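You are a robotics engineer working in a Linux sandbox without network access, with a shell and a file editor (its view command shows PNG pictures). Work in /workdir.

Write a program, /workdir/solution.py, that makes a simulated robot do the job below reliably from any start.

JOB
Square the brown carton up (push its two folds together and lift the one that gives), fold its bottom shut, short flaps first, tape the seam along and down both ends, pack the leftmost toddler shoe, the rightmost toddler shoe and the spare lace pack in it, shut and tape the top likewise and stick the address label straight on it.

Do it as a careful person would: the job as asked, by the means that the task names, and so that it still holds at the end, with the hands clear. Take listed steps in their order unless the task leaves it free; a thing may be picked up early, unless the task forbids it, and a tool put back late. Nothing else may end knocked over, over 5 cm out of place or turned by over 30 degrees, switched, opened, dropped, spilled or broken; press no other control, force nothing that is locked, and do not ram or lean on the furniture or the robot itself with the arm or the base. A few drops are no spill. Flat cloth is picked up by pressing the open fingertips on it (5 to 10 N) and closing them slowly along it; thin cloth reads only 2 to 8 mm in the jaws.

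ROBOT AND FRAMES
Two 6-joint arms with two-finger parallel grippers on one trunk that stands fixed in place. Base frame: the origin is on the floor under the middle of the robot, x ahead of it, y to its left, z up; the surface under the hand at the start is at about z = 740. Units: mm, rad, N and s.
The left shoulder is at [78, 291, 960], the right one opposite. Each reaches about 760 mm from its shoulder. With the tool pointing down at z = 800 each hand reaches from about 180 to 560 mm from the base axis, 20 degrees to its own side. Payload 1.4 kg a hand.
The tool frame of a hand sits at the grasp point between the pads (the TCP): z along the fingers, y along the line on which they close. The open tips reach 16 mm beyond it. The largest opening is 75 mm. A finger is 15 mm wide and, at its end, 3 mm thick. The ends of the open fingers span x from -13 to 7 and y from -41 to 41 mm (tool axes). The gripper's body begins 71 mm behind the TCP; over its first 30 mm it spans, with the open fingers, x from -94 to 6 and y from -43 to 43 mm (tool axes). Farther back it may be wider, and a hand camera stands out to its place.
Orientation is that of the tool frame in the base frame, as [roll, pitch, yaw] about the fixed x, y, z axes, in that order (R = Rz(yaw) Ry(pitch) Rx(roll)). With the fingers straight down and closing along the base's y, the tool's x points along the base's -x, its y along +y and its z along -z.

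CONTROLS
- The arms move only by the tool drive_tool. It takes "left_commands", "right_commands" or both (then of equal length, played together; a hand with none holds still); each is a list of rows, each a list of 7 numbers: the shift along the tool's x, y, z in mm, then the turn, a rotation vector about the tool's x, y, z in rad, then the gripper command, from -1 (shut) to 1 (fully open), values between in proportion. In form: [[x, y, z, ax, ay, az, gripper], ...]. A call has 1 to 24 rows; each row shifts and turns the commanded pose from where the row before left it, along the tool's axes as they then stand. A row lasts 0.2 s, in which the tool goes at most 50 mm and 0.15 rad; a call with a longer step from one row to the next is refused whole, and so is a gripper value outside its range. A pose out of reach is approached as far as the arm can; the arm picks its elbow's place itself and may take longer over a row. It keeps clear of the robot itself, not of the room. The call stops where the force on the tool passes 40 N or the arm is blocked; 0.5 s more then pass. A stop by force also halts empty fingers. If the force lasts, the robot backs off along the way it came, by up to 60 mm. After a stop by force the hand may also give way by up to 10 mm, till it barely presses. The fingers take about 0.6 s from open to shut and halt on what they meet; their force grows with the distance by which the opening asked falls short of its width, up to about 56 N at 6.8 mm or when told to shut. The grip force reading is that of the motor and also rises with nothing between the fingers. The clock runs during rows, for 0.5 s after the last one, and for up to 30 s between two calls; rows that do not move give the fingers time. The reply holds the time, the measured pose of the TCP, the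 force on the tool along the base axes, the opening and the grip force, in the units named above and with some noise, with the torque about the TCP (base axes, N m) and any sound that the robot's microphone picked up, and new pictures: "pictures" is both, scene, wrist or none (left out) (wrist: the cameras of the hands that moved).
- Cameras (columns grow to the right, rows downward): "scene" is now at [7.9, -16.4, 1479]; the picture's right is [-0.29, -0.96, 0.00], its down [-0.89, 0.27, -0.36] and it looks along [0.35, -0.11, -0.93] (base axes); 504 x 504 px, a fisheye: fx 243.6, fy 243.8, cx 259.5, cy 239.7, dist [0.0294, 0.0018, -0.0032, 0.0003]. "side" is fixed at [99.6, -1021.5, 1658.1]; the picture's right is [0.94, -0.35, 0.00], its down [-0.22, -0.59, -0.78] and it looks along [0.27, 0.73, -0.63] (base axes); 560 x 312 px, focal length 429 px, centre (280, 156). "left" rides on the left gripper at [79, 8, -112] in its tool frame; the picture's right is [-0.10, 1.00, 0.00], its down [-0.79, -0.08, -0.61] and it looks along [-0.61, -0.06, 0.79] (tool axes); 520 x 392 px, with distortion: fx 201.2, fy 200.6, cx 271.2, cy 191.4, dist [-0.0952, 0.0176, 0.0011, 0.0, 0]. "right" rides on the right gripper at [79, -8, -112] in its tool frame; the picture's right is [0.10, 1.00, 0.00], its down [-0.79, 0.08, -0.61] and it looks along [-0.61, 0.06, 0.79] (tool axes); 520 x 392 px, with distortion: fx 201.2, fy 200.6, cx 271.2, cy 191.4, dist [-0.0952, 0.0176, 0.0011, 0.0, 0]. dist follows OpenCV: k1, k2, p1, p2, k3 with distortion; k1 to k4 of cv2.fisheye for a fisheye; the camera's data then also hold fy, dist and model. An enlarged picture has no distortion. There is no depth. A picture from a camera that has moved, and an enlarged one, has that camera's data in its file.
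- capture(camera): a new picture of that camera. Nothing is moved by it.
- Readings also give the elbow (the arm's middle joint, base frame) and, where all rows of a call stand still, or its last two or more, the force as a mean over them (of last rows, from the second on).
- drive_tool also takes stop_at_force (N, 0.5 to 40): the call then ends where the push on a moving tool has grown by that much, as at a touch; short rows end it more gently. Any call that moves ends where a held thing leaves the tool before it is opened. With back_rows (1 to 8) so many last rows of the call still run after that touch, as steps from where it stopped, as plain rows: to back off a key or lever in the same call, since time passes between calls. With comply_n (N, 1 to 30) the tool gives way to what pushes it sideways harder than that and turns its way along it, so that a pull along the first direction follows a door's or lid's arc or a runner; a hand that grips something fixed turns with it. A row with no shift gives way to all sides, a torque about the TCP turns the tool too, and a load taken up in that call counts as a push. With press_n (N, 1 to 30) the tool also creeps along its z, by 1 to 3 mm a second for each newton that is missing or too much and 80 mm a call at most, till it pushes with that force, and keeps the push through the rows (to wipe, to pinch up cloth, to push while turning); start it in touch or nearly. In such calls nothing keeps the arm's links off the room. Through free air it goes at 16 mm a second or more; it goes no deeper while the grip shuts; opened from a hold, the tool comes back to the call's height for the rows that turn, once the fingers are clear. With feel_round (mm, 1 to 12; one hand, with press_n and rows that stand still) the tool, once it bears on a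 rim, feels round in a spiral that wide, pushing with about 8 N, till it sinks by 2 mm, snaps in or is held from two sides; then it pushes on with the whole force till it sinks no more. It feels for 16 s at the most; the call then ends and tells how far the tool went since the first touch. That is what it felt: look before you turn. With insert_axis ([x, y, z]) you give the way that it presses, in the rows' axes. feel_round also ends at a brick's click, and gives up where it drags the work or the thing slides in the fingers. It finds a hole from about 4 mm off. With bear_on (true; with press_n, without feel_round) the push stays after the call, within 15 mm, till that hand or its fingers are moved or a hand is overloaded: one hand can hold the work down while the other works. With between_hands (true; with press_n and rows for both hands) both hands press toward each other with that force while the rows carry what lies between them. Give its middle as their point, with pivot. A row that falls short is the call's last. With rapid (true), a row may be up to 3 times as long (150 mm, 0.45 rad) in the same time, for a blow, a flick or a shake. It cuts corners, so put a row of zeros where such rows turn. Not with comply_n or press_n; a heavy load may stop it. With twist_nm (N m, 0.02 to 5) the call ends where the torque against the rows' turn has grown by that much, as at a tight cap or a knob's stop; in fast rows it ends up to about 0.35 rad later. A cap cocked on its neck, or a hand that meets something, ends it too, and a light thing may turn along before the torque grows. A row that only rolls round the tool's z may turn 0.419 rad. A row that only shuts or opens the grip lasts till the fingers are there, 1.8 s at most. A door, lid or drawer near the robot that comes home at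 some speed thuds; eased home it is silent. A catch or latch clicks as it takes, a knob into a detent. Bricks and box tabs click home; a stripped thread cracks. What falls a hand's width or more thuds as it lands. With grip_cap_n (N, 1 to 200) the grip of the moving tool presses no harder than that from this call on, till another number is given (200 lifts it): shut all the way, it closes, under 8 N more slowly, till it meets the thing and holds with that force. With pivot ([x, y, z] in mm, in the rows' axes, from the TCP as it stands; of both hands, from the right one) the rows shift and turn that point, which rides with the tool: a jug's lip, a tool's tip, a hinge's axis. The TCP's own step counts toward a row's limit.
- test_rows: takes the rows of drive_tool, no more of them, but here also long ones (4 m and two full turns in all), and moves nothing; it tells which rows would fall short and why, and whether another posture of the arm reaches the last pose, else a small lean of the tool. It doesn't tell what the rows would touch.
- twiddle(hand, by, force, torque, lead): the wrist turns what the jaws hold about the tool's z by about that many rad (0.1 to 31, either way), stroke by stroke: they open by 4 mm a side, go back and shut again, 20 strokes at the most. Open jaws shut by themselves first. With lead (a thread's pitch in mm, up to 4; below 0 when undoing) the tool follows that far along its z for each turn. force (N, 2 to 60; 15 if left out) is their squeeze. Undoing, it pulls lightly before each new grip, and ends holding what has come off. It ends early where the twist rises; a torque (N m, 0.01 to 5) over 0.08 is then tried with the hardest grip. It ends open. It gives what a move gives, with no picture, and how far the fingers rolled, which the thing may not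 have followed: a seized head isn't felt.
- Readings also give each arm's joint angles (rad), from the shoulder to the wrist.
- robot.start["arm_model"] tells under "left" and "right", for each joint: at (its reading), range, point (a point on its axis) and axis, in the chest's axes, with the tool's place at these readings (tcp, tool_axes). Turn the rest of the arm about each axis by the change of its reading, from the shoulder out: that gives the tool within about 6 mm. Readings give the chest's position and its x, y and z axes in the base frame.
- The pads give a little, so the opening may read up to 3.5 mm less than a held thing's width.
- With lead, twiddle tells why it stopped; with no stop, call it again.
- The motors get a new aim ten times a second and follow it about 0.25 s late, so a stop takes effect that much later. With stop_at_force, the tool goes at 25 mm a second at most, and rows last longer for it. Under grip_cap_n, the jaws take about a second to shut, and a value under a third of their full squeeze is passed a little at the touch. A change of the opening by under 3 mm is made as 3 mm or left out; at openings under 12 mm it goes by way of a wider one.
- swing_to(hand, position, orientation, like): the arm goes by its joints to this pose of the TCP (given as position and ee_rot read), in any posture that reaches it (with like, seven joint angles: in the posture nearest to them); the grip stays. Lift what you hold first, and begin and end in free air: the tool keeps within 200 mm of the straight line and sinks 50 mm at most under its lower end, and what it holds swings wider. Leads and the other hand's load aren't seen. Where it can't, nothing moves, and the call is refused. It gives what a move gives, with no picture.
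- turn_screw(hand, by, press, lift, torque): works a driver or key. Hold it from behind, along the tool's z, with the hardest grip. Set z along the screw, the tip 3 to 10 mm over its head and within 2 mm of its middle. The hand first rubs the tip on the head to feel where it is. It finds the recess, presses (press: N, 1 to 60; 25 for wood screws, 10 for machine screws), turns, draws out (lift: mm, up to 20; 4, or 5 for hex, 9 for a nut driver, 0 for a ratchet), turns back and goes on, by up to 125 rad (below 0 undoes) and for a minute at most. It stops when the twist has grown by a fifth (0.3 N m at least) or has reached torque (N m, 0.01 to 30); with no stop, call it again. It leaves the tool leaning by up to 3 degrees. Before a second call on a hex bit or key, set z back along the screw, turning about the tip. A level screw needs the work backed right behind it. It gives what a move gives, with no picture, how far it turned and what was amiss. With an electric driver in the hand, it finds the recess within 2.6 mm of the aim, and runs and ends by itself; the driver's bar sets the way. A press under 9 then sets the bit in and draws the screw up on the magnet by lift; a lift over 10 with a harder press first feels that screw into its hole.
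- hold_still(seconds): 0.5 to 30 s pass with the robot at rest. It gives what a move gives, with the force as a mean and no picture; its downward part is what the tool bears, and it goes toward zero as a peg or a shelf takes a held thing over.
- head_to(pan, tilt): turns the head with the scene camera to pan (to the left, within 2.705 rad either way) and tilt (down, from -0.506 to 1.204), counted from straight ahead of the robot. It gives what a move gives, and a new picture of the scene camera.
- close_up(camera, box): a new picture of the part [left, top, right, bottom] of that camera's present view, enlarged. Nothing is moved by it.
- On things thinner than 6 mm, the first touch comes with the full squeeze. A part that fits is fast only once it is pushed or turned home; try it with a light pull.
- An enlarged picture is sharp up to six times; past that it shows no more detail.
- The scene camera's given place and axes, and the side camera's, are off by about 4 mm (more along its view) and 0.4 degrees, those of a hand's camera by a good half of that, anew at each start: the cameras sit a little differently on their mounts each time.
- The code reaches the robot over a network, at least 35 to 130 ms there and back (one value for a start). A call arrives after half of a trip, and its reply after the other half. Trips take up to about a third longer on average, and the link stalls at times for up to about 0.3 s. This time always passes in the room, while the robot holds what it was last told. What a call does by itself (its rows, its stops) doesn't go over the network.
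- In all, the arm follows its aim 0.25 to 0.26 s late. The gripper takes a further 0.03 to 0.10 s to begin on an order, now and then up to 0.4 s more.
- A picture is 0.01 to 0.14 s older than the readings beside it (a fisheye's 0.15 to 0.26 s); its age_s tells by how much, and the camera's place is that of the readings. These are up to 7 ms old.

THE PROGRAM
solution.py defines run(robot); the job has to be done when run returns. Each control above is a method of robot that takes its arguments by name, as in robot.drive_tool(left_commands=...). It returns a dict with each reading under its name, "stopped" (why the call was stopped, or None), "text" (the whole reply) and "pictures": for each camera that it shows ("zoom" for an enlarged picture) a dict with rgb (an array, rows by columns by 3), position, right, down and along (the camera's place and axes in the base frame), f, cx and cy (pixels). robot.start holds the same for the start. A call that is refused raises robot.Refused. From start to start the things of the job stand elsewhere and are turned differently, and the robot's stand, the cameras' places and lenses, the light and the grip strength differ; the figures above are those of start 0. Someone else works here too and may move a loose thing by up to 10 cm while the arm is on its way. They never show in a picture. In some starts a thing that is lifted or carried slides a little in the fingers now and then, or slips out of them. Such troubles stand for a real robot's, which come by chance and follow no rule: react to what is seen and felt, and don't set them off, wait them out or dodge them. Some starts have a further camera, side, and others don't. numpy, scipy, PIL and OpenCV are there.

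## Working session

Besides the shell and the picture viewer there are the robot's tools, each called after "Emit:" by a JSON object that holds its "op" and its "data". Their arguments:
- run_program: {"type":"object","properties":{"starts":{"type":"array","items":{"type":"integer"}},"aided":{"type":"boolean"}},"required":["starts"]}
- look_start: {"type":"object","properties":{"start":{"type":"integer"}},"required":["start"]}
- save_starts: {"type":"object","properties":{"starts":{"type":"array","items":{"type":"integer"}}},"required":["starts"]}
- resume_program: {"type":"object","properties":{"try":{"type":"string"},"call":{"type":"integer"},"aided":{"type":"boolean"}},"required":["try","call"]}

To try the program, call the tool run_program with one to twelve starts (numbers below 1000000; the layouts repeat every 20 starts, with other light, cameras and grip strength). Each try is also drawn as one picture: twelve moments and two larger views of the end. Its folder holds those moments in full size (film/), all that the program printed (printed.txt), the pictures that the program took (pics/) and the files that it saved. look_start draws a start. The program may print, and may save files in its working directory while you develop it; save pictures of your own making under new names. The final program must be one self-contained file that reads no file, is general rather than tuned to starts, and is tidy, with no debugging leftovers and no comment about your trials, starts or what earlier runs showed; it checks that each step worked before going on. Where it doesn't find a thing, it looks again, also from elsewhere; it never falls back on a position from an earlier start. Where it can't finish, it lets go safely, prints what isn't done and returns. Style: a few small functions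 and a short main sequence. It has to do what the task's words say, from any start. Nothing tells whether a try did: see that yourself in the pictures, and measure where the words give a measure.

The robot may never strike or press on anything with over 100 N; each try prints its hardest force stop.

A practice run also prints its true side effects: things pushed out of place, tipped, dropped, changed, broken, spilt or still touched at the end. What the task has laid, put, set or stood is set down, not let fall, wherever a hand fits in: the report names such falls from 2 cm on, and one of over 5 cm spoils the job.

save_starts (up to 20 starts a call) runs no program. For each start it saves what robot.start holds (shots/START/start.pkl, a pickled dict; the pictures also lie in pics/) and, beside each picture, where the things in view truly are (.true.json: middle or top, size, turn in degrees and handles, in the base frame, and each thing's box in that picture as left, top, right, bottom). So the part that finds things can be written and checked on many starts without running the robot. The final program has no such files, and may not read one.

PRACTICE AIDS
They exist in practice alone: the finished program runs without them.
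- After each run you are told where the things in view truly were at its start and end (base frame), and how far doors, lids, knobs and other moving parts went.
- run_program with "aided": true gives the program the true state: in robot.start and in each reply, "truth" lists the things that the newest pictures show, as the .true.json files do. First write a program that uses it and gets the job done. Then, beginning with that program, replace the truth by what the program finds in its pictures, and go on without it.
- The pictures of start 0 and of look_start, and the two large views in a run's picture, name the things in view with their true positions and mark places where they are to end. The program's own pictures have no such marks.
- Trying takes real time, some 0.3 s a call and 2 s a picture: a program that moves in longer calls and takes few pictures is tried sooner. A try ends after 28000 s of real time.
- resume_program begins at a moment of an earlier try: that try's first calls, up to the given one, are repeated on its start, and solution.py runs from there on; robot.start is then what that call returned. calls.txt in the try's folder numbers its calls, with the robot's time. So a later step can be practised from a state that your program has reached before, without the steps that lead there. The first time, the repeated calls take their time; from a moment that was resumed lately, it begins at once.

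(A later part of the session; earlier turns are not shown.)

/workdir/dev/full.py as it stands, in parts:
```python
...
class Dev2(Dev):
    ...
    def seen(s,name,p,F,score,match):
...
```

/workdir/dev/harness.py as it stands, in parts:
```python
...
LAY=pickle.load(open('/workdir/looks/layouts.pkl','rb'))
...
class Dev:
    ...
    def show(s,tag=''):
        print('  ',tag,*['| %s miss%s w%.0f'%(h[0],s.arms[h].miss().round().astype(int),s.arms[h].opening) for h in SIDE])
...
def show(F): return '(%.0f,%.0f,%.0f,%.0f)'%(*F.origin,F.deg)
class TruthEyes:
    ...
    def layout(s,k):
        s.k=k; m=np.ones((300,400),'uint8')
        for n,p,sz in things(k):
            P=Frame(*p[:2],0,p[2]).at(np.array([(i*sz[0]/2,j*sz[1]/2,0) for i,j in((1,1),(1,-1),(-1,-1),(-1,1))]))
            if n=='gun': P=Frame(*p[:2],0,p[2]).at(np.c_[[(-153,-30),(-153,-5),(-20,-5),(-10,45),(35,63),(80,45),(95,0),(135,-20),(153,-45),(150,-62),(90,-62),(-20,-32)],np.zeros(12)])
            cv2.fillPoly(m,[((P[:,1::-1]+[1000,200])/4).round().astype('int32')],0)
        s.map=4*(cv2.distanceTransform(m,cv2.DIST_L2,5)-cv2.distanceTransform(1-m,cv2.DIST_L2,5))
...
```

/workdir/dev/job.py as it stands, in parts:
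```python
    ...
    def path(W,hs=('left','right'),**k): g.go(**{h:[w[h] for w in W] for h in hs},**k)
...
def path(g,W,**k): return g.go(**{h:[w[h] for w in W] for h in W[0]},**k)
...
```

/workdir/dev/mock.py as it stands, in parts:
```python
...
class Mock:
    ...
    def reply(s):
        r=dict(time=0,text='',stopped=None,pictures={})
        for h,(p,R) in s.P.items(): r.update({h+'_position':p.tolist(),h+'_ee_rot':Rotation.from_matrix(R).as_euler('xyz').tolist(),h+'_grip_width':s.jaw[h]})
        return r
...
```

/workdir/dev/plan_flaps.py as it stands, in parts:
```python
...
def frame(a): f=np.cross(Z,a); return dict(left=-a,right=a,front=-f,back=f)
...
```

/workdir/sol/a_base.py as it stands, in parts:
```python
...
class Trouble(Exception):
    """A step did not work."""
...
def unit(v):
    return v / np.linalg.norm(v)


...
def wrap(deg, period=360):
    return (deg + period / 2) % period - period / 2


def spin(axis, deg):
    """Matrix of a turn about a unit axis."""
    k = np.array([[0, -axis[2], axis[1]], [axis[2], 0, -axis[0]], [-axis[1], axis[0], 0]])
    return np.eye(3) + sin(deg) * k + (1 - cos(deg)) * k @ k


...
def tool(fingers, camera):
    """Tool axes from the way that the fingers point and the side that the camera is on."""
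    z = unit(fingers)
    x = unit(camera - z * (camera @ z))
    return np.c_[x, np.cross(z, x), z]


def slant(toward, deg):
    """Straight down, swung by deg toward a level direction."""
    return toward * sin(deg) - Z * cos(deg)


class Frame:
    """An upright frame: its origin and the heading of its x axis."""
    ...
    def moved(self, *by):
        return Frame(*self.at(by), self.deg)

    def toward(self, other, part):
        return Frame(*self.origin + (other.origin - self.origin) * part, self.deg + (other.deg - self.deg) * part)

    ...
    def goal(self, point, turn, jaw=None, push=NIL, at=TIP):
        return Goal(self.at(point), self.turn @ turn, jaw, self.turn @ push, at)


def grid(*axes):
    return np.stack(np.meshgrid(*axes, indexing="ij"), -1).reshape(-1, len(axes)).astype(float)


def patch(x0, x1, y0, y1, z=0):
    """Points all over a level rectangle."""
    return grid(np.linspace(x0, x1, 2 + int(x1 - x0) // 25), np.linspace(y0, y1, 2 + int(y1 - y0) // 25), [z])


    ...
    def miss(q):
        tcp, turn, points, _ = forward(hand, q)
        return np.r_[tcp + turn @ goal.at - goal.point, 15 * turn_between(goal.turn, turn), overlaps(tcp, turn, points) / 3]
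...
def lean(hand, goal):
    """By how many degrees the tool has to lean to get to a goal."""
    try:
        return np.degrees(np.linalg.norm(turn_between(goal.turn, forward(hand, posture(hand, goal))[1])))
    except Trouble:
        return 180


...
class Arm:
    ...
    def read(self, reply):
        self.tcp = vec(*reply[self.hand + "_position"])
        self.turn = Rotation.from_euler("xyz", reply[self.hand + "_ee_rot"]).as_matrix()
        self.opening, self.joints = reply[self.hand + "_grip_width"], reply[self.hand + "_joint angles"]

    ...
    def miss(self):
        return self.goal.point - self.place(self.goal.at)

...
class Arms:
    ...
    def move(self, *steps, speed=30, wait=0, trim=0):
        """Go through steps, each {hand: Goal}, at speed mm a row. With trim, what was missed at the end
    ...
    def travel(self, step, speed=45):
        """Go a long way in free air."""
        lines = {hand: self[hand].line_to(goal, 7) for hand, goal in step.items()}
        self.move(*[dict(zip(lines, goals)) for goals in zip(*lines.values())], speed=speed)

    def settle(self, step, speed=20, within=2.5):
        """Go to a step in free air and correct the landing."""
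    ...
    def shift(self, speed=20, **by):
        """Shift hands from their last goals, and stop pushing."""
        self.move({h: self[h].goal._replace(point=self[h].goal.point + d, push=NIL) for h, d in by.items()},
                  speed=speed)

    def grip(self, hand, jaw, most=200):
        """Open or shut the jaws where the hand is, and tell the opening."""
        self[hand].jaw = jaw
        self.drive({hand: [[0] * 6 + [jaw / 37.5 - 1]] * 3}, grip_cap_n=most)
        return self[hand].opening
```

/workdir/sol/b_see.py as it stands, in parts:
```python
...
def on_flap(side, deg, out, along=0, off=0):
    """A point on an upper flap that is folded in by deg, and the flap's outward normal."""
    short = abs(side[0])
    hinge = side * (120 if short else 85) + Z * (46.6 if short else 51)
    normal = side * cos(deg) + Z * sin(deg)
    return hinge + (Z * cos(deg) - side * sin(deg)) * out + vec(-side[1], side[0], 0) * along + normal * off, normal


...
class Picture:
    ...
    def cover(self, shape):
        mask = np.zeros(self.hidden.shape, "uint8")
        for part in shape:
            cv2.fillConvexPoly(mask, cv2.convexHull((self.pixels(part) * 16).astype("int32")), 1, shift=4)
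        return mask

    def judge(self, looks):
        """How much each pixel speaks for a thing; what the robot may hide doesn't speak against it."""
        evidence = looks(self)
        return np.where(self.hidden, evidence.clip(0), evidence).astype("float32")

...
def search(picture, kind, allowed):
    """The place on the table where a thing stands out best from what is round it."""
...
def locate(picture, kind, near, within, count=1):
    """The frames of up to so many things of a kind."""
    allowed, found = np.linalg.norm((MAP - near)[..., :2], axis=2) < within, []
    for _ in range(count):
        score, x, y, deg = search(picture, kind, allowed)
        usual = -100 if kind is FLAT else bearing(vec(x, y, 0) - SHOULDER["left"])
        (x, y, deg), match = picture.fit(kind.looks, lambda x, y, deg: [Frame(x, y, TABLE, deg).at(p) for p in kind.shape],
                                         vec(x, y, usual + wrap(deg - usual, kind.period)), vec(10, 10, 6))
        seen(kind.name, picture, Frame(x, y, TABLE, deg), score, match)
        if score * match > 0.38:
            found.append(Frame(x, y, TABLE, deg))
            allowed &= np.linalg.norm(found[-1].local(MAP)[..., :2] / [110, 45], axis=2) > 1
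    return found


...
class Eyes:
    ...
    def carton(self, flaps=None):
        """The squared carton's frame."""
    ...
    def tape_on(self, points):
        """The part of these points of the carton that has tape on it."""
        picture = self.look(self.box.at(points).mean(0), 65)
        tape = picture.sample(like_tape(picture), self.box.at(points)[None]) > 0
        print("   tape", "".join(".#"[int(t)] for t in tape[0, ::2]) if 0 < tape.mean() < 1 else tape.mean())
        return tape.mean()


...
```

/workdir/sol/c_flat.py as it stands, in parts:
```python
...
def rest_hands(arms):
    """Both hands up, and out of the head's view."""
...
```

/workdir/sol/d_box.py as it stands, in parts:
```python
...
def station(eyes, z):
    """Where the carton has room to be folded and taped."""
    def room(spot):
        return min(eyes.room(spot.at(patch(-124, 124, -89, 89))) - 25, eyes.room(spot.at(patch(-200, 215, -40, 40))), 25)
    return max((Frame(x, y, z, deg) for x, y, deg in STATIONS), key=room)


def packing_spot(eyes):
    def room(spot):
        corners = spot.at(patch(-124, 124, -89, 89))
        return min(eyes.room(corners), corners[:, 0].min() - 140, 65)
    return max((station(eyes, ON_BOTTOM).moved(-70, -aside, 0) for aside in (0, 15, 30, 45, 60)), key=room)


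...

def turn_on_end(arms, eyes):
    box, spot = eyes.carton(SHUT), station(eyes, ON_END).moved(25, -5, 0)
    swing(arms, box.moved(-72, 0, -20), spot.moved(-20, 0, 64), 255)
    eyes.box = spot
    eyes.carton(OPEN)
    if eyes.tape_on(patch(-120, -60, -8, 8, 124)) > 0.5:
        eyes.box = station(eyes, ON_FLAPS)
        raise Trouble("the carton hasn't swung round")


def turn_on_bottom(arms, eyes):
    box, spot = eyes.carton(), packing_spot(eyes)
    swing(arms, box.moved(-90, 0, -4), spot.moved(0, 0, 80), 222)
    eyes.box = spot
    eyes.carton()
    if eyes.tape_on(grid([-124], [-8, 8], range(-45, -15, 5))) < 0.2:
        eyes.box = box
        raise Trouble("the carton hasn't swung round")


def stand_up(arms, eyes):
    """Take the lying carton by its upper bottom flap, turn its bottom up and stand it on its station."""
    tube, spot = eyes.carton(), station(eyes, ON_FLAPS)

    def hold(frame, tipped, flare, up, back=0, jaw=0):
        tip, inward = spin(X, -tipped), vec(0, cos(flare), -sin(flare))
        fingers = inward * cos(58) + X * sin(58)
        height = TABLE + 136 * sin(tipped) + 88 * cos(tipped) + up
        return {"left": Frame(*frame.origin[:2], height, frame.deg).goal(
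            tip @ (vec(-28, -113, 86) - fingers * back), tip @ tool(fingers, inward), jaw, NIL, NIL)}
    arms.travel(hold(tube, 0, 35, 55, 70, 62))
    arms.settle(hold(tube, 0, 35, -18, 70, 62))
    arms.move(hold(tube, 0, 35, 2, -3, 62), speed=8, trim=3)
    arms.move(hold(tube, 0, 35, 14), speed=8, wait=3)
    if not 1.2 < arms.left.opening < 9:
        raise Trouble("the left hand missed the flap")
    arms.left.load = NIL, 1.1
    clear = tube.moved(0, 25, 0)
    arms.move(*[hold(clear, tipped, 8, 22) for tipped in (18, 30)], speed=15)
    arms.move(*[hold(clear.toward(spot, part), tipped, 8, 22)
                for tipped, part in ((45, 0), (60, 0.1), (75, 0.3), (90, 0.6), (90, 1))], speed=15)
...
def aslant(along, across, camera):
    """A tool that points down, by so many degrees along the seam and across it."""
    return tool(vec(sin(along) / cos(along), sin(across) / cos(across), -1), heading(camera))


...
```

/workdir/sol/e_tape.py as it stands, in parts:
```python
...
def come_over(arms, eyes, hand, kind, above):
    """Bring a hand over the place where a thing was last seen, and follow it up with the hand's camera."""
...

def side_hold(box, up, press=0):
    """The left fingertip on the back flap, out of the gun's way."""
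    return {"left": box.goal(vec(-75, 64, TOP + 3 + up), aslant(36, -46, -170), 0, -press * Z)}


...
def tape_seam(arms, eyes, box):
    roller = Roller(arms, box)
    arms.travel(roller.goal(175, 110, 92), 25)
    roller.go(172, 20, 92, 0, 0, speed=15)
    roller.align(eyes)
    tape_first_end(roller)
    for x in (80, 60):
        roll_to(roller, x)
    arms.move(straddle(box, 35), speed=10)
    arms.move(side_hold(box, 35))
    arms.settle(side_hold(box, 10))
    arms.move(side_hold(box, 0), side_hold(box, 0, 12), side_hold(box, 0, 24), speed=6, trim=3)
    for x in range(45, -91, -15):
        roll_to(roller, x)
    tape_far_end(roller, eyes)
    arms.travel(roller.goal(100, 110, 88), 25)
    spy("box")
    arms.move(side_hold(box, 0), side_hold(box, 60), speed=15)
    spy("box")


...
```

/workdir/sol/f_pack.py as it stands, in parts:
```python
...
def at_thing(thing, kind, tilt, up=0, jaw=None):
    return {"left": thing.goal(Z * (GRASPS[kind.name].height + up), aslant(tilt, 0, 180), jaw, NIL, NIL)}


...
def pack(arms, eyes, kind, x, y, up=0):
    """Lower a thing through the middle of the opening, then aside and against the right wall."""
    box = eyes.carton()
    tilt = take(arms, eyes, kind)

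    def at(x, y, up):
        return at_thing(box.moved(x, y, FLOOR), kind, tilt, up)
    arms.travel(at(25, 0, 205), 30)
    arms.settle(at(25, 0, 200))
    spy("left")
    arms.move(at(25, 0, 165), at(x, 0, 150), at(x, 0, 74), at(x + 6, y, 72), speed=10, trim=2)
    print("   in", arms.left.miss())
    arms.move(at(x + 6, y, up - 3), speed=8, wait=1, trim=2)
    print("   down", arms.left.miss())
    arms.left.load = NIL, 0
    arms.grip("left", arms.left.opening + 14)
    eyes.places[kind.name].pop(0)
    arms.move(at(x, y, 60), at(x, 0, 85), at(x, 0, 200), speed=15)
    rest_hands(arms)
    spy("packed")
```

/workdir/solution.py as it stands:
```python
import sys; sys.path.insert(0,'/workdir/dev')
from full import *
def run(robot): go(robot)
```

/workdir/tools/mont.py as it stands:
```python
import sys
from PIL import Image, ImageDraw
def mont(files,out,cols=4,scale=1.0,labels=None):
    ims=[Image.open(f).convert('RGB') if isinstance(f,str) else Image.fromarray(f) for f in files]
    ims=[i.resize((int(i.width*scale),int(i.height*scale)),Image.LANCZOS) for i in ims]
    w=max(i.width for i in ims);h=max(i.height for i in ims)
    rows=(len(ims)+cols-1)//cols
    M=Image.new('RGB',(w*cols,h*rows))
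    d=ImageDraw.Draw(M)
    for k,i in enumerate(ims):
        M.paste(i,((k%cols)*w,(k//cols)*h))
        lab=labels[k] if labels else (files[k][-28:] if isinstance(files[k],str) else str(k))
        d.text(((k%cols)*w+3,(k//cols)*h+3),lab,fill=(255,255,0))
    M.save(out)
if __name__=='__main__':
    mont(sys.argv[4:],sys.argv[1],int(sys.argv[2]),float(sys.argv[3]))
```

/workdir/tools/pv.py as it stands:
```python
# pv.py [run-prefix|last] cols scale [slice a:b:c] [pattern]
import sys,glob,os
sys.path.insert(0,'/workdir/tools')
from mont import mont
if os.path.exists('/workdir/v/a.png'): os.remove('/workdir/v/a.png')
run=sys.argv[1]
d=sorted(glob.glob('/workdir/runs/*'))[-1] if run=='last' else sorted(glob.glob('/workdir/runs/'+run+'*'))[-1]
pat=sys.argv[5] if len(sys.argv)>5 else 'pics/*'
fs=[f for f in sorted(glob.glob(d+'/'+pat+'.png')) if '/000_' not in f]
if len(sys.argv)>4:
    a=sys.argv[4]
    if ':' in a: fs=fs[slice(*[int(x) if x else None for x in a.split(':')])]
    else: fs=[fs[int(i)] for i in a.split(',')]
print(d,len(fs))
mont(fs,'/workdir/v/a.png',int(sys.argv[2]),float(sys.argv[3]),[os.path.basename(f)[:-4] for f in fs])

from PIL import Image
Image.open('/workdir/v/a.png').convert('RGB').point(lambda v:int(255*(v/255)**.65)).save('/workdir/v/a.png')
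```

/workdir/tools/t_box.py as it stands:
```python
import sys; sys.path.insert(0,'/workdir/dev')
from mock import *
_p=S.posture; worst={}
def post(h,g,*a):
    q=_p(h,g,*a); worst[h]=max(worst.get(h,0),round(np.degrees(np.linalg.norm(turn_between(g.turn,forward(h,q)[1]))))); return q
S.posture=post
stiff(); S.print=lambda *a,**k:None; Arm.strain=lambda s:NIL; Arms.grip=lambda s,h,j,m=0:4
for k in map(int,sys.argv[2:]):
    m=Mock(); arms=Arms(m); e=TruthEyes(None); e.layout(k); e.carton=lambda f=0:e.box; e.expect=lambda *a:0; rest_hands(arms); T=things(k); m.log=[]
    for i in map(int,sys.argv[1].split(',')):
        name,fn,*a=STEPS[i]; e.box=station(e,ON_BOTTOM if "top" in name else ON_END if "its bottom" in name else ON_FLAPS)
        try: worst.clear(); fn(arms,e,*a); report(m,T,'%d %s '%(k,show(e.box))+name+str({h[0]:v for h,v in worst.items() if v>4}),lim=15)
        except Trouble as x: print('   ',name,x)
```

```bash
cd /workdir; cat > tools/ed.py <<'E'
def sub(f,a,b):
    f='/workdir/'+f; s=open(f).read(); assert s.count(a)>=1,(f,a); open(f,'w').write(s.replace(a,b))
def fn(f,name,new):
    "replace a top-level def"
    import re
    f='/workdir/'+f; s=open(f).read(); m=re.search(r'^def %s\(.*?(?=^\S|\Z)'%name,s[:],re.S|re.M)
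    i=m.start(); j=re.compile(r'\n\n\n|\Z').search(s,i).start()
    open(f,'w').write(s[:i]+new.strip('\n')+s[j:] if new else s[:i]+s[j+3:])
A,B,C,D,T,P,G,H=['sol/'+x+'.py' for x in 'a_base b_see c_flat d_box e_tape f_pack g_label h_run'.split()]
E
PYTHONPATH=tools python - <<'E'
from ed import *
sub(B,'''        seen(kind.name, picture, Frame(x, y, TABLE, deg), score, match)
        if score * match > 0.38:
            found.append(Frame(x, y, TABLE, deg))
''','''        thing = Frame(x, y, TABLE, deg)
        shown = min(np.average(picture.judge(kind.looks) > 0, weights=picture.cover([thing.at(p)]) + 1e-9) for p in kind.shape)
        seen(kind.name, picture, thing, score, match * (shown > 0.33))
        if score * match > 0.38 and shown > 0.33:
            found.append(thing)
''')
fn(D,'swing','''
def turn_on_end(arms, eyes):
    """Lift the carton between two fingertips near its left end, so that it swings a quarter turn."""
    box, spot = eyes.carton(SHUT), station(eyes, ON_END).moved(35, -5, 0)
    start, end = box.moved(-72, 0, -20), spot.moved(-20, 0, 64)
    turns = {"left": spin(Y, -45) @ tool(slant(-Y, 57), -X), "right": tool(slant(Y, 57), -X)}

    def axle(frame, height=None, push=9.0, gap=0):
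        up = TABLE + height - frame.origin[2] if height else 0
        return {hand: frame.goal(vec(0, k * (88 + gap), up), turns[hand], 0, push * vec(0, -k, 0.06), 16 * Z)
                for hand, k in SIDE.items()}
    arms.travel(axle(start, 280, 0, 50))
    arms.settle(axle(start, None, 0, 28))
    arms.move(axle(start, None, 0), axle(start), speed=6, wait=2)
    spy("turn")
    arms.move(axle(start, 205), axle(start, 250), speed=9, wait=6)
    spy("turn")
    arms.move(*[axle(start.toward(end, part), 250) for part in (0.5, 1)], speed=12, wait=3)
    spy("turn")
    arms.move(axle(end), speed=6, wait=2)
    spy("turn")
    arms.move(axle(end, None, 0), axle(end, None, 0, 30), speed=8)
    arms.move(axle(end, 290, 0, 50))
    rest_hands(arms)
    eyes.box = spot
    eyes.carton(OPEN)
    if eyes.tape_on(patch(-120, -60, -8, 8, 124)) > 0.5:
        eyes.box = station(eyes, ON_FLAPS)
        raise Trouble("the carton hasn't swung round")
'''.replace('def turn_on_end','def turn_on_end_'))
fn(D,'turn_on_end','')
sub(D,'turn_on_end_','turn_on_end')
fn(D,'turn_on_bottom','''
def turn_on_bottom(arms, eyes):
    """Take the carton by its uppermost flap, turn its opening up and set it down where it is to be packed."""
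    box, spot = eyes.carton(), packing_spot(eyes)

    def hold(frame, tipped, up, back=0, jaw=0):
        tip, turn = spin(Y, tipped - 90), tool(slant(Y, 48), -Y)
        height = TABLE + TOP * sin(tipped) + 124 * cos(tipped) + up
        return {"right": Frame(*frame.origin[:2], height, frame.deg).goal(
            tip @ (on_flap(X, 0, 64, off=1.75)[0] - turn[:, 2] * back), tip @ turn, jaw, NIL, NIL)}
    arms.travel(hold(box, 0, 45, 75, 66))
    arms.settle(hold(box, 0, 0, 65, 66))
    arms.move(hold(box, 0, 0, 0, 66), speed=8, trim=3)
    if not 1.2 < arms.grip("right", 0) < 9:
        raise Trouble("the right hand missed the flap")
    spy("turn")
    arms.right.load = NIL, 0.7
    arms.move(*[hold(box.toward(spot, tipped / 90), tipped, 14) for tipped in range(0, 91, 15)], speed=14)
    arms.right.load = NIL, 0
    arms.move(hold(spot, 90, -4), speed=6, wait=1)
    spy("turn")
    arms.grip("right", 50)
    arms.move(hold(spot, 90, 70, jaw=50), speed=15)
    rest_hands(arms)
    eyes.box = spot
    eyes.carton()
    if eyes.tape_on(grid([-124], [-8, 8], range(-45, -15, 5))) < 0.2:
        eyes.box = box
        raise Trouble("the carton hasn't turned")
''')
fn(T,'side_hold','''
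def side_hold(box, up, press=0, pull=0):
    """The left fingertip on the back flap, out of the gun's way."""
    return {"left": box.goal(vec(-75, 64, TOP + 3 + up), aslant(36, -46, -170), 0, -press * Z - pull * X)}
''')
sub(T,'side_hold(box, 0, 12), side_hold(box, 0, 24), speed=6, trim=3)','side_hold(box, 0, 9), side_hold(box, 0, 17, 1.5), speed=6, trim=3)')
sub('dev/mock.py',"h+'_grip_width':s.jaw[h]}","h+'_grip_width':s.jaw[h],h+'_joint angles':[0]*7}")
sub('tools/t_box.py',"e.expect=lambda *a:0;","e.tape_on=lambda *a:.3;")
E
python tools/t_box.py 8,9 0 2 3 5 6 8 16 19 2>&1 | cut -c1-200
```

```text
0 (435,-179,864,-48) turn the carton on its end{'l': 18, 'r': 5} 
0 (357,-108,794,-48) turn it on its bottom{'r': 11} 
2 (389,-287,864,-58) turn the carton on its end{'l': 29, 'r': 7} plate 10@1
2 (325,-204,794,-58) turn it on its bottom{'r': 29} 
3 (450,-209,864,-48) turn the carton on its end{'l': 22} 
3 (383,-128,794,-48) turn it on its bottom{} 
5 (389,-287,864,-58) turn the carton on its end{'l': 29, 'r': 7} plate 10@1
5 (325,-204,794,-58) turn it on its bottom{'r': 29} 
6 (428,-240,864,-51) turn the carton on its end{'l': 23} 
6 (354,-165,794,-51) turn it on its bottom{'r': 8} 
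8 (389,-287,864,-58) turn the carton on its end{'l': 29, 'r': 7} plate 10@1
8 (338,-196,794,-58) turn it on its bottom{'r': 29} 
16 (478,-132,864,-41) turn the carton on its end{'l': 16} 
16 (363,-104,794,-41) turn it on its bottom{} 
19 (466,-168,864,-45) turn the carton on its end{'l': 19} 
19 (374,-112,794,-45) turn it on its bottom{} 
```

```bash
cd /workdir; cat > /tmp/q.py <<'E'
import sys; sys.path.insert(0,'/workdir/dev')
from harness import *
def hold(frame, tipped, up, back, s):
    tip, turn = spin(Y, tipped - 90), tool(slant(Y, s), -Y)
    height = TABLE + TOP * sin(tipped) + 124 * cos(tipped) + up
    return Frame(*frame.origin[:2], height, frame.deg).goal(tip @ (on_flap(X, 0, 64, off=1.75)[0] - turn[:, 2] * back), tip @ turn, 0, NIL, NIL)
for x,y,d in STATIONS:
    F=Frame(x,y,0,d)
    for dx in (10,35,60):
      print((x,y,d),dx,[(s,*[round(lean('right',g)) for g in (hold(F.moved(dx,-5,0),0,0,65,s),hold(F.moved(dx,-5,0),0,0,0,s),hold(F.moved(-20,-10,0),45,14,0,s),hold(F.moved(-70,-20,0),90,0,0,s))]) for s in(40,48,56,64)])
E
python /tmp/q.py
```

```text
(430, -180, -48) 10 [(40, 0, 0, 0, 0), (48, 0, 0, 0, 0), (56, 0, 0, 0, 0), (64, 4, 0, 0, 0)]
(430, -180, -48) 35 [(40, 0, 0, 0, 0), (48, 0, 0, 0, 0), (56, 0, 0, 0, 0), (64, 7, 0, 0, 0)]
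(430, -180, -48) 60 [(40, 0, 0, 0, 0), (48, 0, 0, 0, 0), (56, 1, 0, 0, 0), (64, 9, 0, 0, 0)]
(445, -140, -45) 10 [(40, 0, 0, 0, 0), (48, 0, 0, 0, 0), (56, 0, 0, 0, 0), (64, 0, 0, 0, 0)]
(445, -140, -45) 35 [(40, 0, 0, 0, 0), (48, 0, 0, 0, 0), (56, 0, 0, 0, 0), (64, 0, 0, 0, 0)]
(445, -140, -45) 60 [(40, 0, 0, 0, 0), (48, 0, 0, 0, 0), (56, 0, 0, 0, 0), (64, 0, 0, 0, 0)]
(410, -210, -51) 10 [(40, 4, 0, 0, 0), (48, 0, 0, 0, 0), (56, 0, 0, 0, 0), (64, 7, 0, 0, 0)]
(410, -210, -51) 35 [(40, 0, 0, 0, 0), (48, 0, 0, 0, 0), (56, 4, 0, 0, 0), (64, 10, 0, 0, 0)]
(410, -210, -51) 60 [(40, 0, 0, 0, 0), (48, 0, 0, 0, 0), (56, 6, 0, 0, 0), (64, 12, 0, 0, 0)]
(455, -105, -41) 10 [(40, 0, 0, 0, 0), (48, 0, 0, 0, 0), (56, 0, 0, 0, 0), (64, 0, 0, 0, 0)]
(455, -105, -41) 35 [(40, 0, 0, 0, 0), (48, 0, 0, 0, 0), (56, 0, 0, 0, 0), (64, 0, 0, 0, 0)]
(455, -105, -41) 60 [(40, 0, 0, 0, 0), (48, 0, 0, 0, 0), (56, 0, 0, 0, 0), (64, 0, 0, 0, 0)]
(390, -235, -55) 10 [(40, 5, 0, 0, 0), (48, 2, 0, 0, 0), (56, 1, 0, 0, 0), (64, 7, 2, 0, 0)]
(390, -235, -55) 35 [(40, 5, 0, 0, 0), (48, 0, 0, 0, 0), (56, 5, 0, 0, 0), (64, 10, 5, 0, 0)]
(390, -235, -55) 60 [(40, 0, 0, 0, 0), (48, 1, 0, 0, 0), (56, 8, 0, 0, 0), (64, 13, 6, 0, 0)]
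(375, -255, -58) 10 [(40, 5, 0, 0, 0), (48, 6, 0, 0, 0), (56, 2, 0, 0, 0), (64, 7, 5, 0, 0)]
(375, -255, -58) 35 [(40, 6, 0, 0, 0), (48, 2, 0, 0, 0), (56, 5, 2, 0, 0), (64, 10, 8, 0, 0)]
(375, -255, -58) 60 [(40, 4, 0, 0, 0), (48, 2, 0, 0, 0), (56, 8, 4, 0, 0), (64, 13, 10, 0, 0)]
(415, -150, -48) 10 [(40, 3, 0, 0, 0), (48, 0, 0, 0, 0), (56, 0, 0, 0, 0), (64, 0, 0, 0, 0)]
(415, -150, -48) 35 [(40, 0, 0, 0, 0), (48, 0, 0, 0, 0), (56, 0, 0, 0, 0), (64, 0, 0, 0, 0)]
(415, -150, -48) 60 [(40, 0, 0, 0, 0), (48, 0, 0, 0, 0), (56, 0, 0, 0, 0), (64, 4, 0, 0, 0)]
```

```bash
cd /workdir; PYTHONPATH=tools python - <<'E'
from ed import *
sub(D,'moved(35, -5, 0)','moved(22, -5, 0)')
fn(P,'take','''
def take(arms, eyes, kind, tilt):
    """Lift the leftmost thing of a kind."""
    thing = come_over(arms, eyes, "left", kind, lambda thing, up: at_thing(thing, kind, tilt, 72 + up, 75))
    arms.move(at_thing(thing, kind, tilt), speed=10, trim=2)
    print("   tilt", tilt, "miss", arms.left.miss())
    if arms.grip("left", 0, GRASPS[kind.name].squeeze) < 25:
        raise Trouble(f"the left hand missed the {kind.name}")
    print("   width", arms.left.opening)
    arms.left.load = NIL, 0.8
    arms.move(at_thing(thing, kind, tilt, 70), speed=15)
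    arms.shift(25, left=145 * Z + 70 * unit((SHOULDER["left"] - thing.origin) * [1, 1, 0]))
''')
sub(P,'''    tilt = take(arms, eyes, kind)
''','''    places = eyes.places[kind.name][0], box.moved(x, y, FLOOR + up), box.moved(x, 0, FLOOR + 150)
    tilt = min(GRASPS[kind.name].tilts, key=lambda t: max(3, *[lean("left", at_thing(p, kind, t)["left"]) for p in places]))
    take(arms, eyes, kind, tilt)
''')
E
```

```text
(no output)
```

Emit:
{"op": "resume_program", "data": {"try": "085_start43", "call": 256, "aided": true}}

```text
start 43: the program ran to its end; ended at 505 s after 9 calls; force stops 0; side effects: none; picture: runs/086_start43/film.png
truly, at the start (base frame, mm): brown carton middle [405.0, -44.0, 742.0], turned -102.0 degrees; toddler shoe middle [570.0, 231.0, 771.0], turned -128.0 degrees; brown carton inside top [362.0, -34.0, 828.0], turned -102.0 degrees; toddler shoe middle [501.0, 129.0, 771.0], turned -113.0 degrees; spare lace pack middle [434.0, 261.0, 754.0], turned -31.0 degrees; address label middle [673.0, 30.0, 815.0], turned -102.0 degrees; brown carton back bottom flap middle [278.0, -190.0, 752.0], turned to 0.0 degrees (shut 90.0, open 0.0); brown carton front bottom flap middle [313.0, -24.0, 742.0], turned to 0.0 degrees (shut 90.0, open 0.0); brown carton back wall middle [369.0, -210.0, 752.0], turned to 178.0 degrees (shut 90.0, open 0.0); brown carton left bottom flap middle [325.0, 9.0, 749.0], turned to 0.0 degrees (shut 90.0, open 0.0); brown carton left wall middle [413.0, -9.0, 749.0], turned to 2.0 degrees (shut 90.0, open 0.0); brown carton back top flap middle [461.0, -230.0, 752.0], turned to 0.0 degrees (shut 90.0, open 0.0); brown carton front top flap middle [497.0, -63.0, 742.0], turned to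 0.0 degrees (shut 90.0, open 0.0); brown carton left top flap middle [500.0, -28.0, 749.0], turned to 0.0 degrees (shut 90.0, open 0.0); red tape gun middle [242.0, -484.0, 769.0], turned 49.0 degrees; label feeder middle [699.0, 24.0, 777.0], turned -102.0 degrees
truly, at the end (base frame, mm): brown carton middle [322.0, -118.0, 864.0], turned -150.0 degrees; toddler shoe middle [570.0, 231.0, 771.0], turned -128.0 degrees; brown carton inside top [419.0, -113.0, 863.0], turned -150.0 degrees; toddler shoe middle [501.0, 129.0, 771.0], turned -113.0 degrees; spare lace pack middle [434.0, 261.0, 754.0], turned -31.0 degrees; address label middle [673.0, 30.0, 815.0], turned -102.0 degrees; brown carton left top flap middle [353.0, 3.0, 984.0], turned to 1.3 degrees (shut 90.0, open 0.0); brown carton front top flap middle [276.0, -36.0, 863.0], turned to 1.4 degrees (shut 90.0, open 0.0); brown carton left wall middle [397.0, -75.0, 985.0], turned to 90.0 degrees (shut 90.0, open 0.0); brown carton left bottom flap middle [420.0, -115.0, 942.0], turned to 90.8 degrees (shut 90.0, open 0.0); brown carton front bottom flap middle [385.0, -140.0, 863.0], turned to 90.2 degrees (shut 90.0, open 0.0); brown carton back bottom flap middle [460.0, -97.0, 864.0], turned to 90.2 degrees (shut 90.0, open 0.0); brown carton back top flap middle [426.0, 50.0, 864.0], turned to -0.4 degrees (shut 90.0, open 0.0); brown carton back wall middle [473.0, -31.0, 864.0], turned to 90.0 degrees (shut 90.0, open 0.0); brown carton right top flap middle [352.0, 3.0, 743.0], turned to 1.2 degrees (shut 90.0, open 0.0); brown carton right wall middle [397.0, -75.0, 742.0], turned to 90.0 degrees (shut 90.0, open 0.0)
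truly, parts that move: brown carton back bottom flap turns from 90 (shut) to 0 (open) degrees: 0 at the start, -26.4 to 90.4 on the way, 90.2 at the end; brown carton front bottom flap turns from 90 (shut) to 0 (open) degrees: 0 at the start, -2 to 90.4 on the way, 90.2 at the end; brown carton back wall turns from 90 (shut) to 0 (open) degrees: 178 at the start, 45 to 178 on the way, 90 at the end; brown carton left bottom flap turns from 90 (shut) to 0 (open) degrees: 0 at the start, 0 to 160.5 on the way, 90.8 at the end; brown carton left wall turns from 90 (shut) to 0 (open) degrees: 2 at the start, 2 to 135 on the way, 90 at the end; brown carton back top flap turns from 90 (shut) to 0 (open) degrees: 0 at the start, -5.9 to 3.6 on the way, -0.4 at the end; brown carton front top flap turns from 90 (shut) to 0 (open) degrees: 0 at the start, -1.9 to 7.7 on the way, 1.4 at the end; brown carton left top flap turns from 90 (shut) to 0 (open) degrees: 0 at the start, 0 to 1.3 on the way, 1.3 at the end
resumed 085_start43/ck_8turn_on_end.pkl
   box (351,-93,864,0) th90 fb90 ERR [-5.  1.] -38
   ! 258 right hand out of reach, approached as far as the arm can: row 22 (row 22: the arm would meet the robot's body; short by 12.0 mm and 0.105 rad)
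TROUBLE the right hand missed the flap
    > (397,-75,864,0) th90 bb90 fb90 lb91
```

```bash
cd /workdir
cat > /tmp/q.py <<'E'
import sys; sys.path.insert(0,'/workdir/dev')
from harness import *
for k in range(20):
    L=LAY[k]; e=TruthEyes(None); e.layout(k); l=L['label'][0]
    d=lambda p,h='left':round(np.hypot(*(vec(*p[:2])-SHOULDER[h][:2])))
    f=lambda p,o:'(%.0f,%.0f,%.0f)'%(p[0],p[1],wrap(p[2]+o+20,180)-20)
    sh=sorted(L['shoes'],key=lambda s:-s[1])
    print(k,'st',show(station(e,0)),'label',f(l,90),d(l),d(l,'right'),'shoes',*[f(s,90)+str(d(s)) for s in sh],'pack',f(L['pack'][0],0),d(L['pack'][0]),len(sh))
E
python /tmp/q.py; grep -l -i label dev/*.py; ls runs/078*/
```

```text
0 st (415,-150,0,-48) label (611,4,-36) 625 629 shoes (511,138,-33)479 (458,65,-39)462 pack (656,110,-42) 626 2
1 st (430,-180,0,-48) label (738,28,-52) 731 753 shoes (593,121,-30)562 (548,36,-52)555 pack (519,246,-28) 462 2
2 st (375,-255,0,-58) label (584,-180,-53) 711 538 shoes (526,-23,-50)567 (455,-77,-56)546 pack (412,104,46) 403 2
3 st (430,-180,0,-48) label (673,30,-12) 670 696 shoes (570,231,-38)515 (501,129,-23)473 pack (434,261,-31) 376 2
4 st (430,-180,0,-48) label (675,-147,-55) 760 634 shoes (625,13,-52)634 (551,-38,-58)596 pack (563,138,-80) 528 2
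5 st (375,-255,0,-58) label (605,-194,-49) 736 555 shoes (539,-40,-46)587 (471,-98,-52)572 pack (561,63,-48) 554 2
6 st (410,-210,0,-51) label (614,-145,-6) 711 575 shoes (585,53,-45)580 (472,11,-28)503 pack (477,171,-96) 436 2
7 st (430,-180,0,-48) label (669,-86,-45) 721 646 shoes (590,62,-42)581 (527,-2,-48)556 pack (679,78,-40) 658 2
8 st (375,-255,0,-58) label (647,-244,-59) 800 590 shoes (606,-82,-56)666 (529,-128,-62)635 pack (454,-3,-85) 497 2
9 st (410,-210,0,-51) label (711,-232,-90) 841 655 shoes (691,-25,-60)710 (583,-84,-83)649 pack (580,84,48) 563 2
10 st (455,-105,0,-41) label (642,90,-54) 619 701 shoes (574,270,-22)515 (498,157,-36)461 pack (444,300,54) 384 2
11 st (390,-235,0,-55) label (661,-199,-57) 781 609 shoes (616,-38,-54)651 (541,-87,-60)617 pack (526,75,49) 517 2
12 st (430,-180,0,-48) label (765,-127,-45) 824 726 shoes (754,61,-64)734 (647,-16,-57)667 pack (623,146,-81) 584 2
13 st (455,-105,0,-41) label (562,134,-7) 529 664 shoes (363,347,-23)307 (344,223,-3)294 pack (221,252,59) 168 2
14 st (455,-105,0,-41) label (638,111,1) 608 709 shoes (419,314,7)359 (484,159,-14)447 pack (309,202,-87) 268 2
15 st (430,-180,0,-48) label (691,-72,-11) 732 671 shoes (592,221,-56)538 (578,85,-47)561 pack (460,154,-67) 426 2
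16 st (455,-105,0,-41) label (669,-21,-41) 688 670 shoes (535,156,-44)496 (468,67,-38)470 pack (369,140,39) 348 2
17 st (430,-180,0,-48) label (692,143,-13) 651 772 shoes (548,229,-10)493 (527,142,-16)493 pack (382,179,-106) 344 2
18 st (455,-105,0,-41) label (642,225,-30) 587 784 shoes (492,310,-16)432 (450,218,-14)399 pack (360,388,-94) 313 2
19 st (445,-140,0,-45) label (729,63,-8) 710 761 shoes (498,277,-16)439 (561,121,-23)532 pack (371,143,-107) 348 2
dev/full.py
dev/harness.py
calls.txt
ck_laid.pkl
film
film.png
pics
printed.txt
solution.py
```

```bash
cd /workdir; cat runs/077*/solution.py runs/078*/solution.py; cat runs/077*/printed.txt runs/078*/printed.txt | cut -c1-200; python tools/pv.py 078 4 .5 0:12 'pics/*zoom*.png'
```

```text
import sys; sys.path.insert(0,'/workdir/dev')
from harness import *
def run(robot):
    d=Dev(robot); arms,eyes=d.arms,d.eyes
    lab=Frame(673,30,815,-12); turn=tool(slant(heading(15),75),-Y); A=vec(-3,0,16)
    def at(back,up=0,jaw=None,push=0): return {'right':lab.goal(vec(-57+19-back,0,up),turn,jaw,push*X,A)}
    def st(tag,pic=True):
        T=eyes.truth(); print(tag,lab.local(arms.right.place(A)),arms.right.opening,d.tap.last['right_ft_force'],*[(lab.local(vec(*t['centre'])),t['yaw'],t['tilt'],t['foot_top_z']) for n,t in T.items() if 'label' in n])
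        if pic: d.zoom('side',arms.right.place(A)+40*X,45)
    arms.move(at(5),at(-5,push=1.5),speed=5,wait=1); st('touch')
    b=-38-lab.local(arms.right.place(A))[0]+5
    arms.settle(at(b),speed=5); arms.grip('right',0); st('shut',False); d.mark('shut')
    arms.move(at(b+15,5),speed=4); st('pull',False)
    arms.move(at(b+40,12),speed=5); st('pull')
    arms.move(at(b+110,30),speed=8); st('off'); d.mark('off')
    arms.move(at(b+150,30,40),speed=8,wait=3); st('open')
import sys; sys.path.insert(0,'/workdir/dev')
from harness import *
def run(robot):
    d=Dev(robot); arms,eyes=d.arms,d.eyes
    lab=Frame(455,-150,754,15); A=vec(-3,0,16)
    def at(x,up,jaw=None,push=0): return {'right':lab.goal(vec(x,0,up),tool(slant(heading(15),52),-Y),jaw,push*X,A)}
    def lt(x,up,f=0): return {'left':lab.goal(vec(x,0,up+3),tool(slant(-Y,25),Y),40,-f*Z)}
    def st(tag,pic=False):
        T=eyes.truth(); print(tag,lab.local(arms.right.place(A)),arms.right.opening,*[(lab.local(vec(*t['centre'])).round().tolist(),t['yaw'],t['tilt'],t['foot_top_z']) for n,t in T.items() if 'address' in n])
        if pic: d.zoom('side',lab.origin+20*Z,40)
    arms.travel(at(-10,120),20); st('over',1)
    for x,up in((-10,90),(-10,70),(-20,50),(-28,30),(-35,12)):
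        arms.move(at(x,up),speed=6); st(up,up in(50,12))
    d.mark('laid')
    arms.move(at(-45,12),speed=6); st('pulled')
    arms.travel(lt(25,100)); arms.settle(lt(25,30)); arms.move(lt(25,0),lt(25,0,8),speed=6); st('pressed')
    arms.move(at(-45,18,14),speed=4,wait=2); st('open',1)
    arms.move(at(-60,18),speed=4); st('back'); arms.move(at(-100,25),speed=5); st('back',1)
    arms.move(lt(25,30),lt(25,100)); st('free',1)
resumed runs/076_start3/ck_before.pkl
touch [-28.2  -3.1   4.9] 40.1 [-5.3, -5.0, 2.5] (array([0., 0., 0.]), -102.0, 0, [814.0, 816.0]) (array([ 26.5,   0.5, -38. ]), -102.0, 0, [740.0, 815.0])
shut [-31.1  -0.8   6.2] 0.3 [-3.7, -2.9, 3.8] (array([1. , 0.2, 6. ]), -103.0, 2, [815.0, 827.0]) (array([ 26.5,   0.5, -38. ]), -102.0, 0, [740.0, 815.0])
== shut: call 22
pull [-47.2  -0.6   6.5] 0.3 [2.6, 0.8, -0.5] (array([-15.5,   0.8,   7. ]), -102.0, 12, [813.0, 830.0]) (array([ 26.5,   0.5, -38. ]), -102.0, 0, [740.0, 815.0])
pull [-73.4  -1.3   6. ] 0.3 [7.7, 5.8, -5.1] (array([-41.8,  -0.7,   4. ]), -102.0, 3, [813.0, 826.0]) (array([ 26.5,   0.5, -38. ]), -102.0, 0, [740.0, 815.0])
off [-143.5   -0.8   25.2] 0.3 [3.4, 3.8, -2.7] (array([-116.7,    0.8,    3. ]), -102.0, 30, [791.0, 845.0]) (array([ 26.5,   0.5, -38. ]), -102.0, 0, [740.0, 815.0])
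== off: call 35
open [-184.    -0.    24.8] 40.5 [3.0, 2.8, -2.3] (array([-165.1,   -2.4,  -20. ]), -94.0, 43, [751.0, 839.0]) (array([ 26.5,   0.5, -38. ]), -102.0, 0, [740.0, 815.0])
resumed runs/077_start3/ck_off.pkl
over [ -9.7  -0.  121.5] 0.3 ([7.0, 4.0, 93.0], -78.0, 51, [805.0, 890.0])
90 [-11.5   0.1  88.1] 0.3 ([6.0, 3.0, 60.0], -78.0, 51, [771.0, 857.0])
70 [-13.2  -1.   67. ] 0.3 ([6.0, 2.0, 41.0], -78.0, 48, [753.0, 836.0])
50 [-22.3  -0.   47.9] 0.3 ([5.0, 1.0, 31.0], -78.0, 34, [753.0, 817.0])
30 [-30.2   1.1  28.5] 0.3 ([1.0, 2.0, 22.0], -78.0, 22, [753.0, 798.0])
12 [-36.1   1.   11.5] 0.3 ([-3.0, 1.0, 13.0], -78.0, 4, [753.0, 781.0])
== laid: call 59
pulled [-45.3  -0.4  12.5] 0.3 ([-12.0, -1.0, 13.0], -79.0, 5, [753.0, 782.0])
pressed [-47.   -1.   10.2] 0.3 ([-14.0, -1.0, 12.0], -79.0, 2, [753.0, 779.0])
open [-46.4  -0.6  17.7] 14.3 ([-15.0, -1.0, 12.0], -79.0, 2, [753.0, 779.0])
back [-61.9   0.4  16.2] 14.3 ([-17.0, -2.0, 7.0], -79.0, 2, [753.0, 769.0])
back [-101.6    0.8   24.7] 14.3 ([-18.0, -1.0, 0.0], -79.0, 2, [753.0, 755.0])
free [-101.7    0.8   24.6] 14.3 ([-19.0, -1.0, -1.0], -79.0, 0, [753.0, 754.0])
/workdir/runs/078_start3 0Traceback (most recent call last):
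  File "/workdir/tools/pv.py", line 15, in <module>
    mont(fs,'/workdir/v/a.png',int(sys.argv[2]),float(sys.argv[3]),[os.path.basename(f)[:-4] for f in fs])
    ~~~~^^^^^^^^^^^^^^^^^^^^^^^^^^^^^^^^^^^^^^^^^^^^^^^^^^^^^^^^^^^^^^^^^^^^^^^^^^^^^^^^^^^^^^^^^^^^^^^^^^
  File "/workdir/tools/mont.py", line 6, in mont
    w=max(i.width for i in ims);h=max(i.height for i in ims)
ValueError: max() iterable argument is empty
```

View /workdir/v/a.png

```text
The path /workdir/v/a.png does not exist. Please provide a valid path.
```

```bash
cd /workdir; ls runs/078*/pics | grep png | tr '\n' ' '; cat tools/pv.py; python tools/pv.py 078 3 .6 0:12 'pics/*side*.png'
```

```text
041_zoom.png 044_scene.png 045_side.png 046_side.png 047_zoom.png 049_scene.png 050_side.png 052_scene.png 053_side.png 055_scene.png 056_side.png 057_side.png 058_zoom.png 060_scene.png 061_side.png 063_scene.png 064_side.png 065_side.png 066_zoom.png 068_scene.png 069_side.png 075_scene.png 076_side.png 078_scene.png 079_side.png 080_side.png 081_zoom.png 083_scene.png 084_side.png 086_scene.png 087_side.png 088_side.png 089_zoom.png 091_scene.png 092_side.png 093_side.png 094_zoom.png # pv.py [run-prefix|last] cols scale [slice a:b:c] [pattern]
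import sys,glob,os
sys.path.insert(0,'/workdir/tools')
from mont import mont
if os.path.exists('/workdir/v/a.png'): os.remove('/workdir/v/a.png')
run=sys.argv[1]
d=sorted(glob.glob('/workdir/runs/*'))[-1] if run=='last' else sorted(glob.glob('/workdir/runs/'+run+'*'))[-1]
pat=sys.argv[5] if len(sys.argv)>5 else 'pics/*'
fs=[f for f in sorted(glob.glob(d+'/'+pat+'.png')) if '/000_' not in f]
if len(sys.argv)>4:
    a=sys.argv[4]
    if ':' in a: fs=fs[slice(*[int(x) if x else None for x in a.split(':')])]
    else: fs=[fs[int(i)] for i in a.split(',')]
print(d,len(fs))
mont(fs,'/workdir/v/a.png',int(sys.argv[2]),float(sys.argv[3]),[os.path.basename(f)[:-4] for f in fs])

from PIL import Image
Image.open('/workdir/v/a.png').convert('RGB').point(lambda v:int(255*(v/255)**.65)).save('/workdir/v/a.png')
/workdir/runs/078_start3 0Traceback (most recent call last):
  File "/workdir/tools/pv.py", line 15, in <module>
    mont(fs,'/workdir/v/a.png',int(sys.argv[2]),float(sys.argv[3]),[os.path.basename(f)[:-4] for f in fs])
    ~~~~^^^^^^^^^^^^^^^^^^^^^^^^^^^^^^^^^^^^^^^^^^^^^^^^^^^^^^^^^^^^^^^^^^^^^^^^^^^^^^^^^^^^^^^^^^^^^^^^^^
  File "/workdir/tools/mont.py", line 6, in mont
    w=max(i.width for i in ims);h=max(i.height for i in ims)
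ValueError: max() iterable argument is empty
```

View /workdir/v/a.png

```text
The path /workdir/v/a.png does not exist. Please provide a valid path.
```

```bash
cd /workdir; python tools/pv.py 078 3 .7 0:12 'pics/*zoom'
```

```text
/workdir/runs/078_start3 7
```

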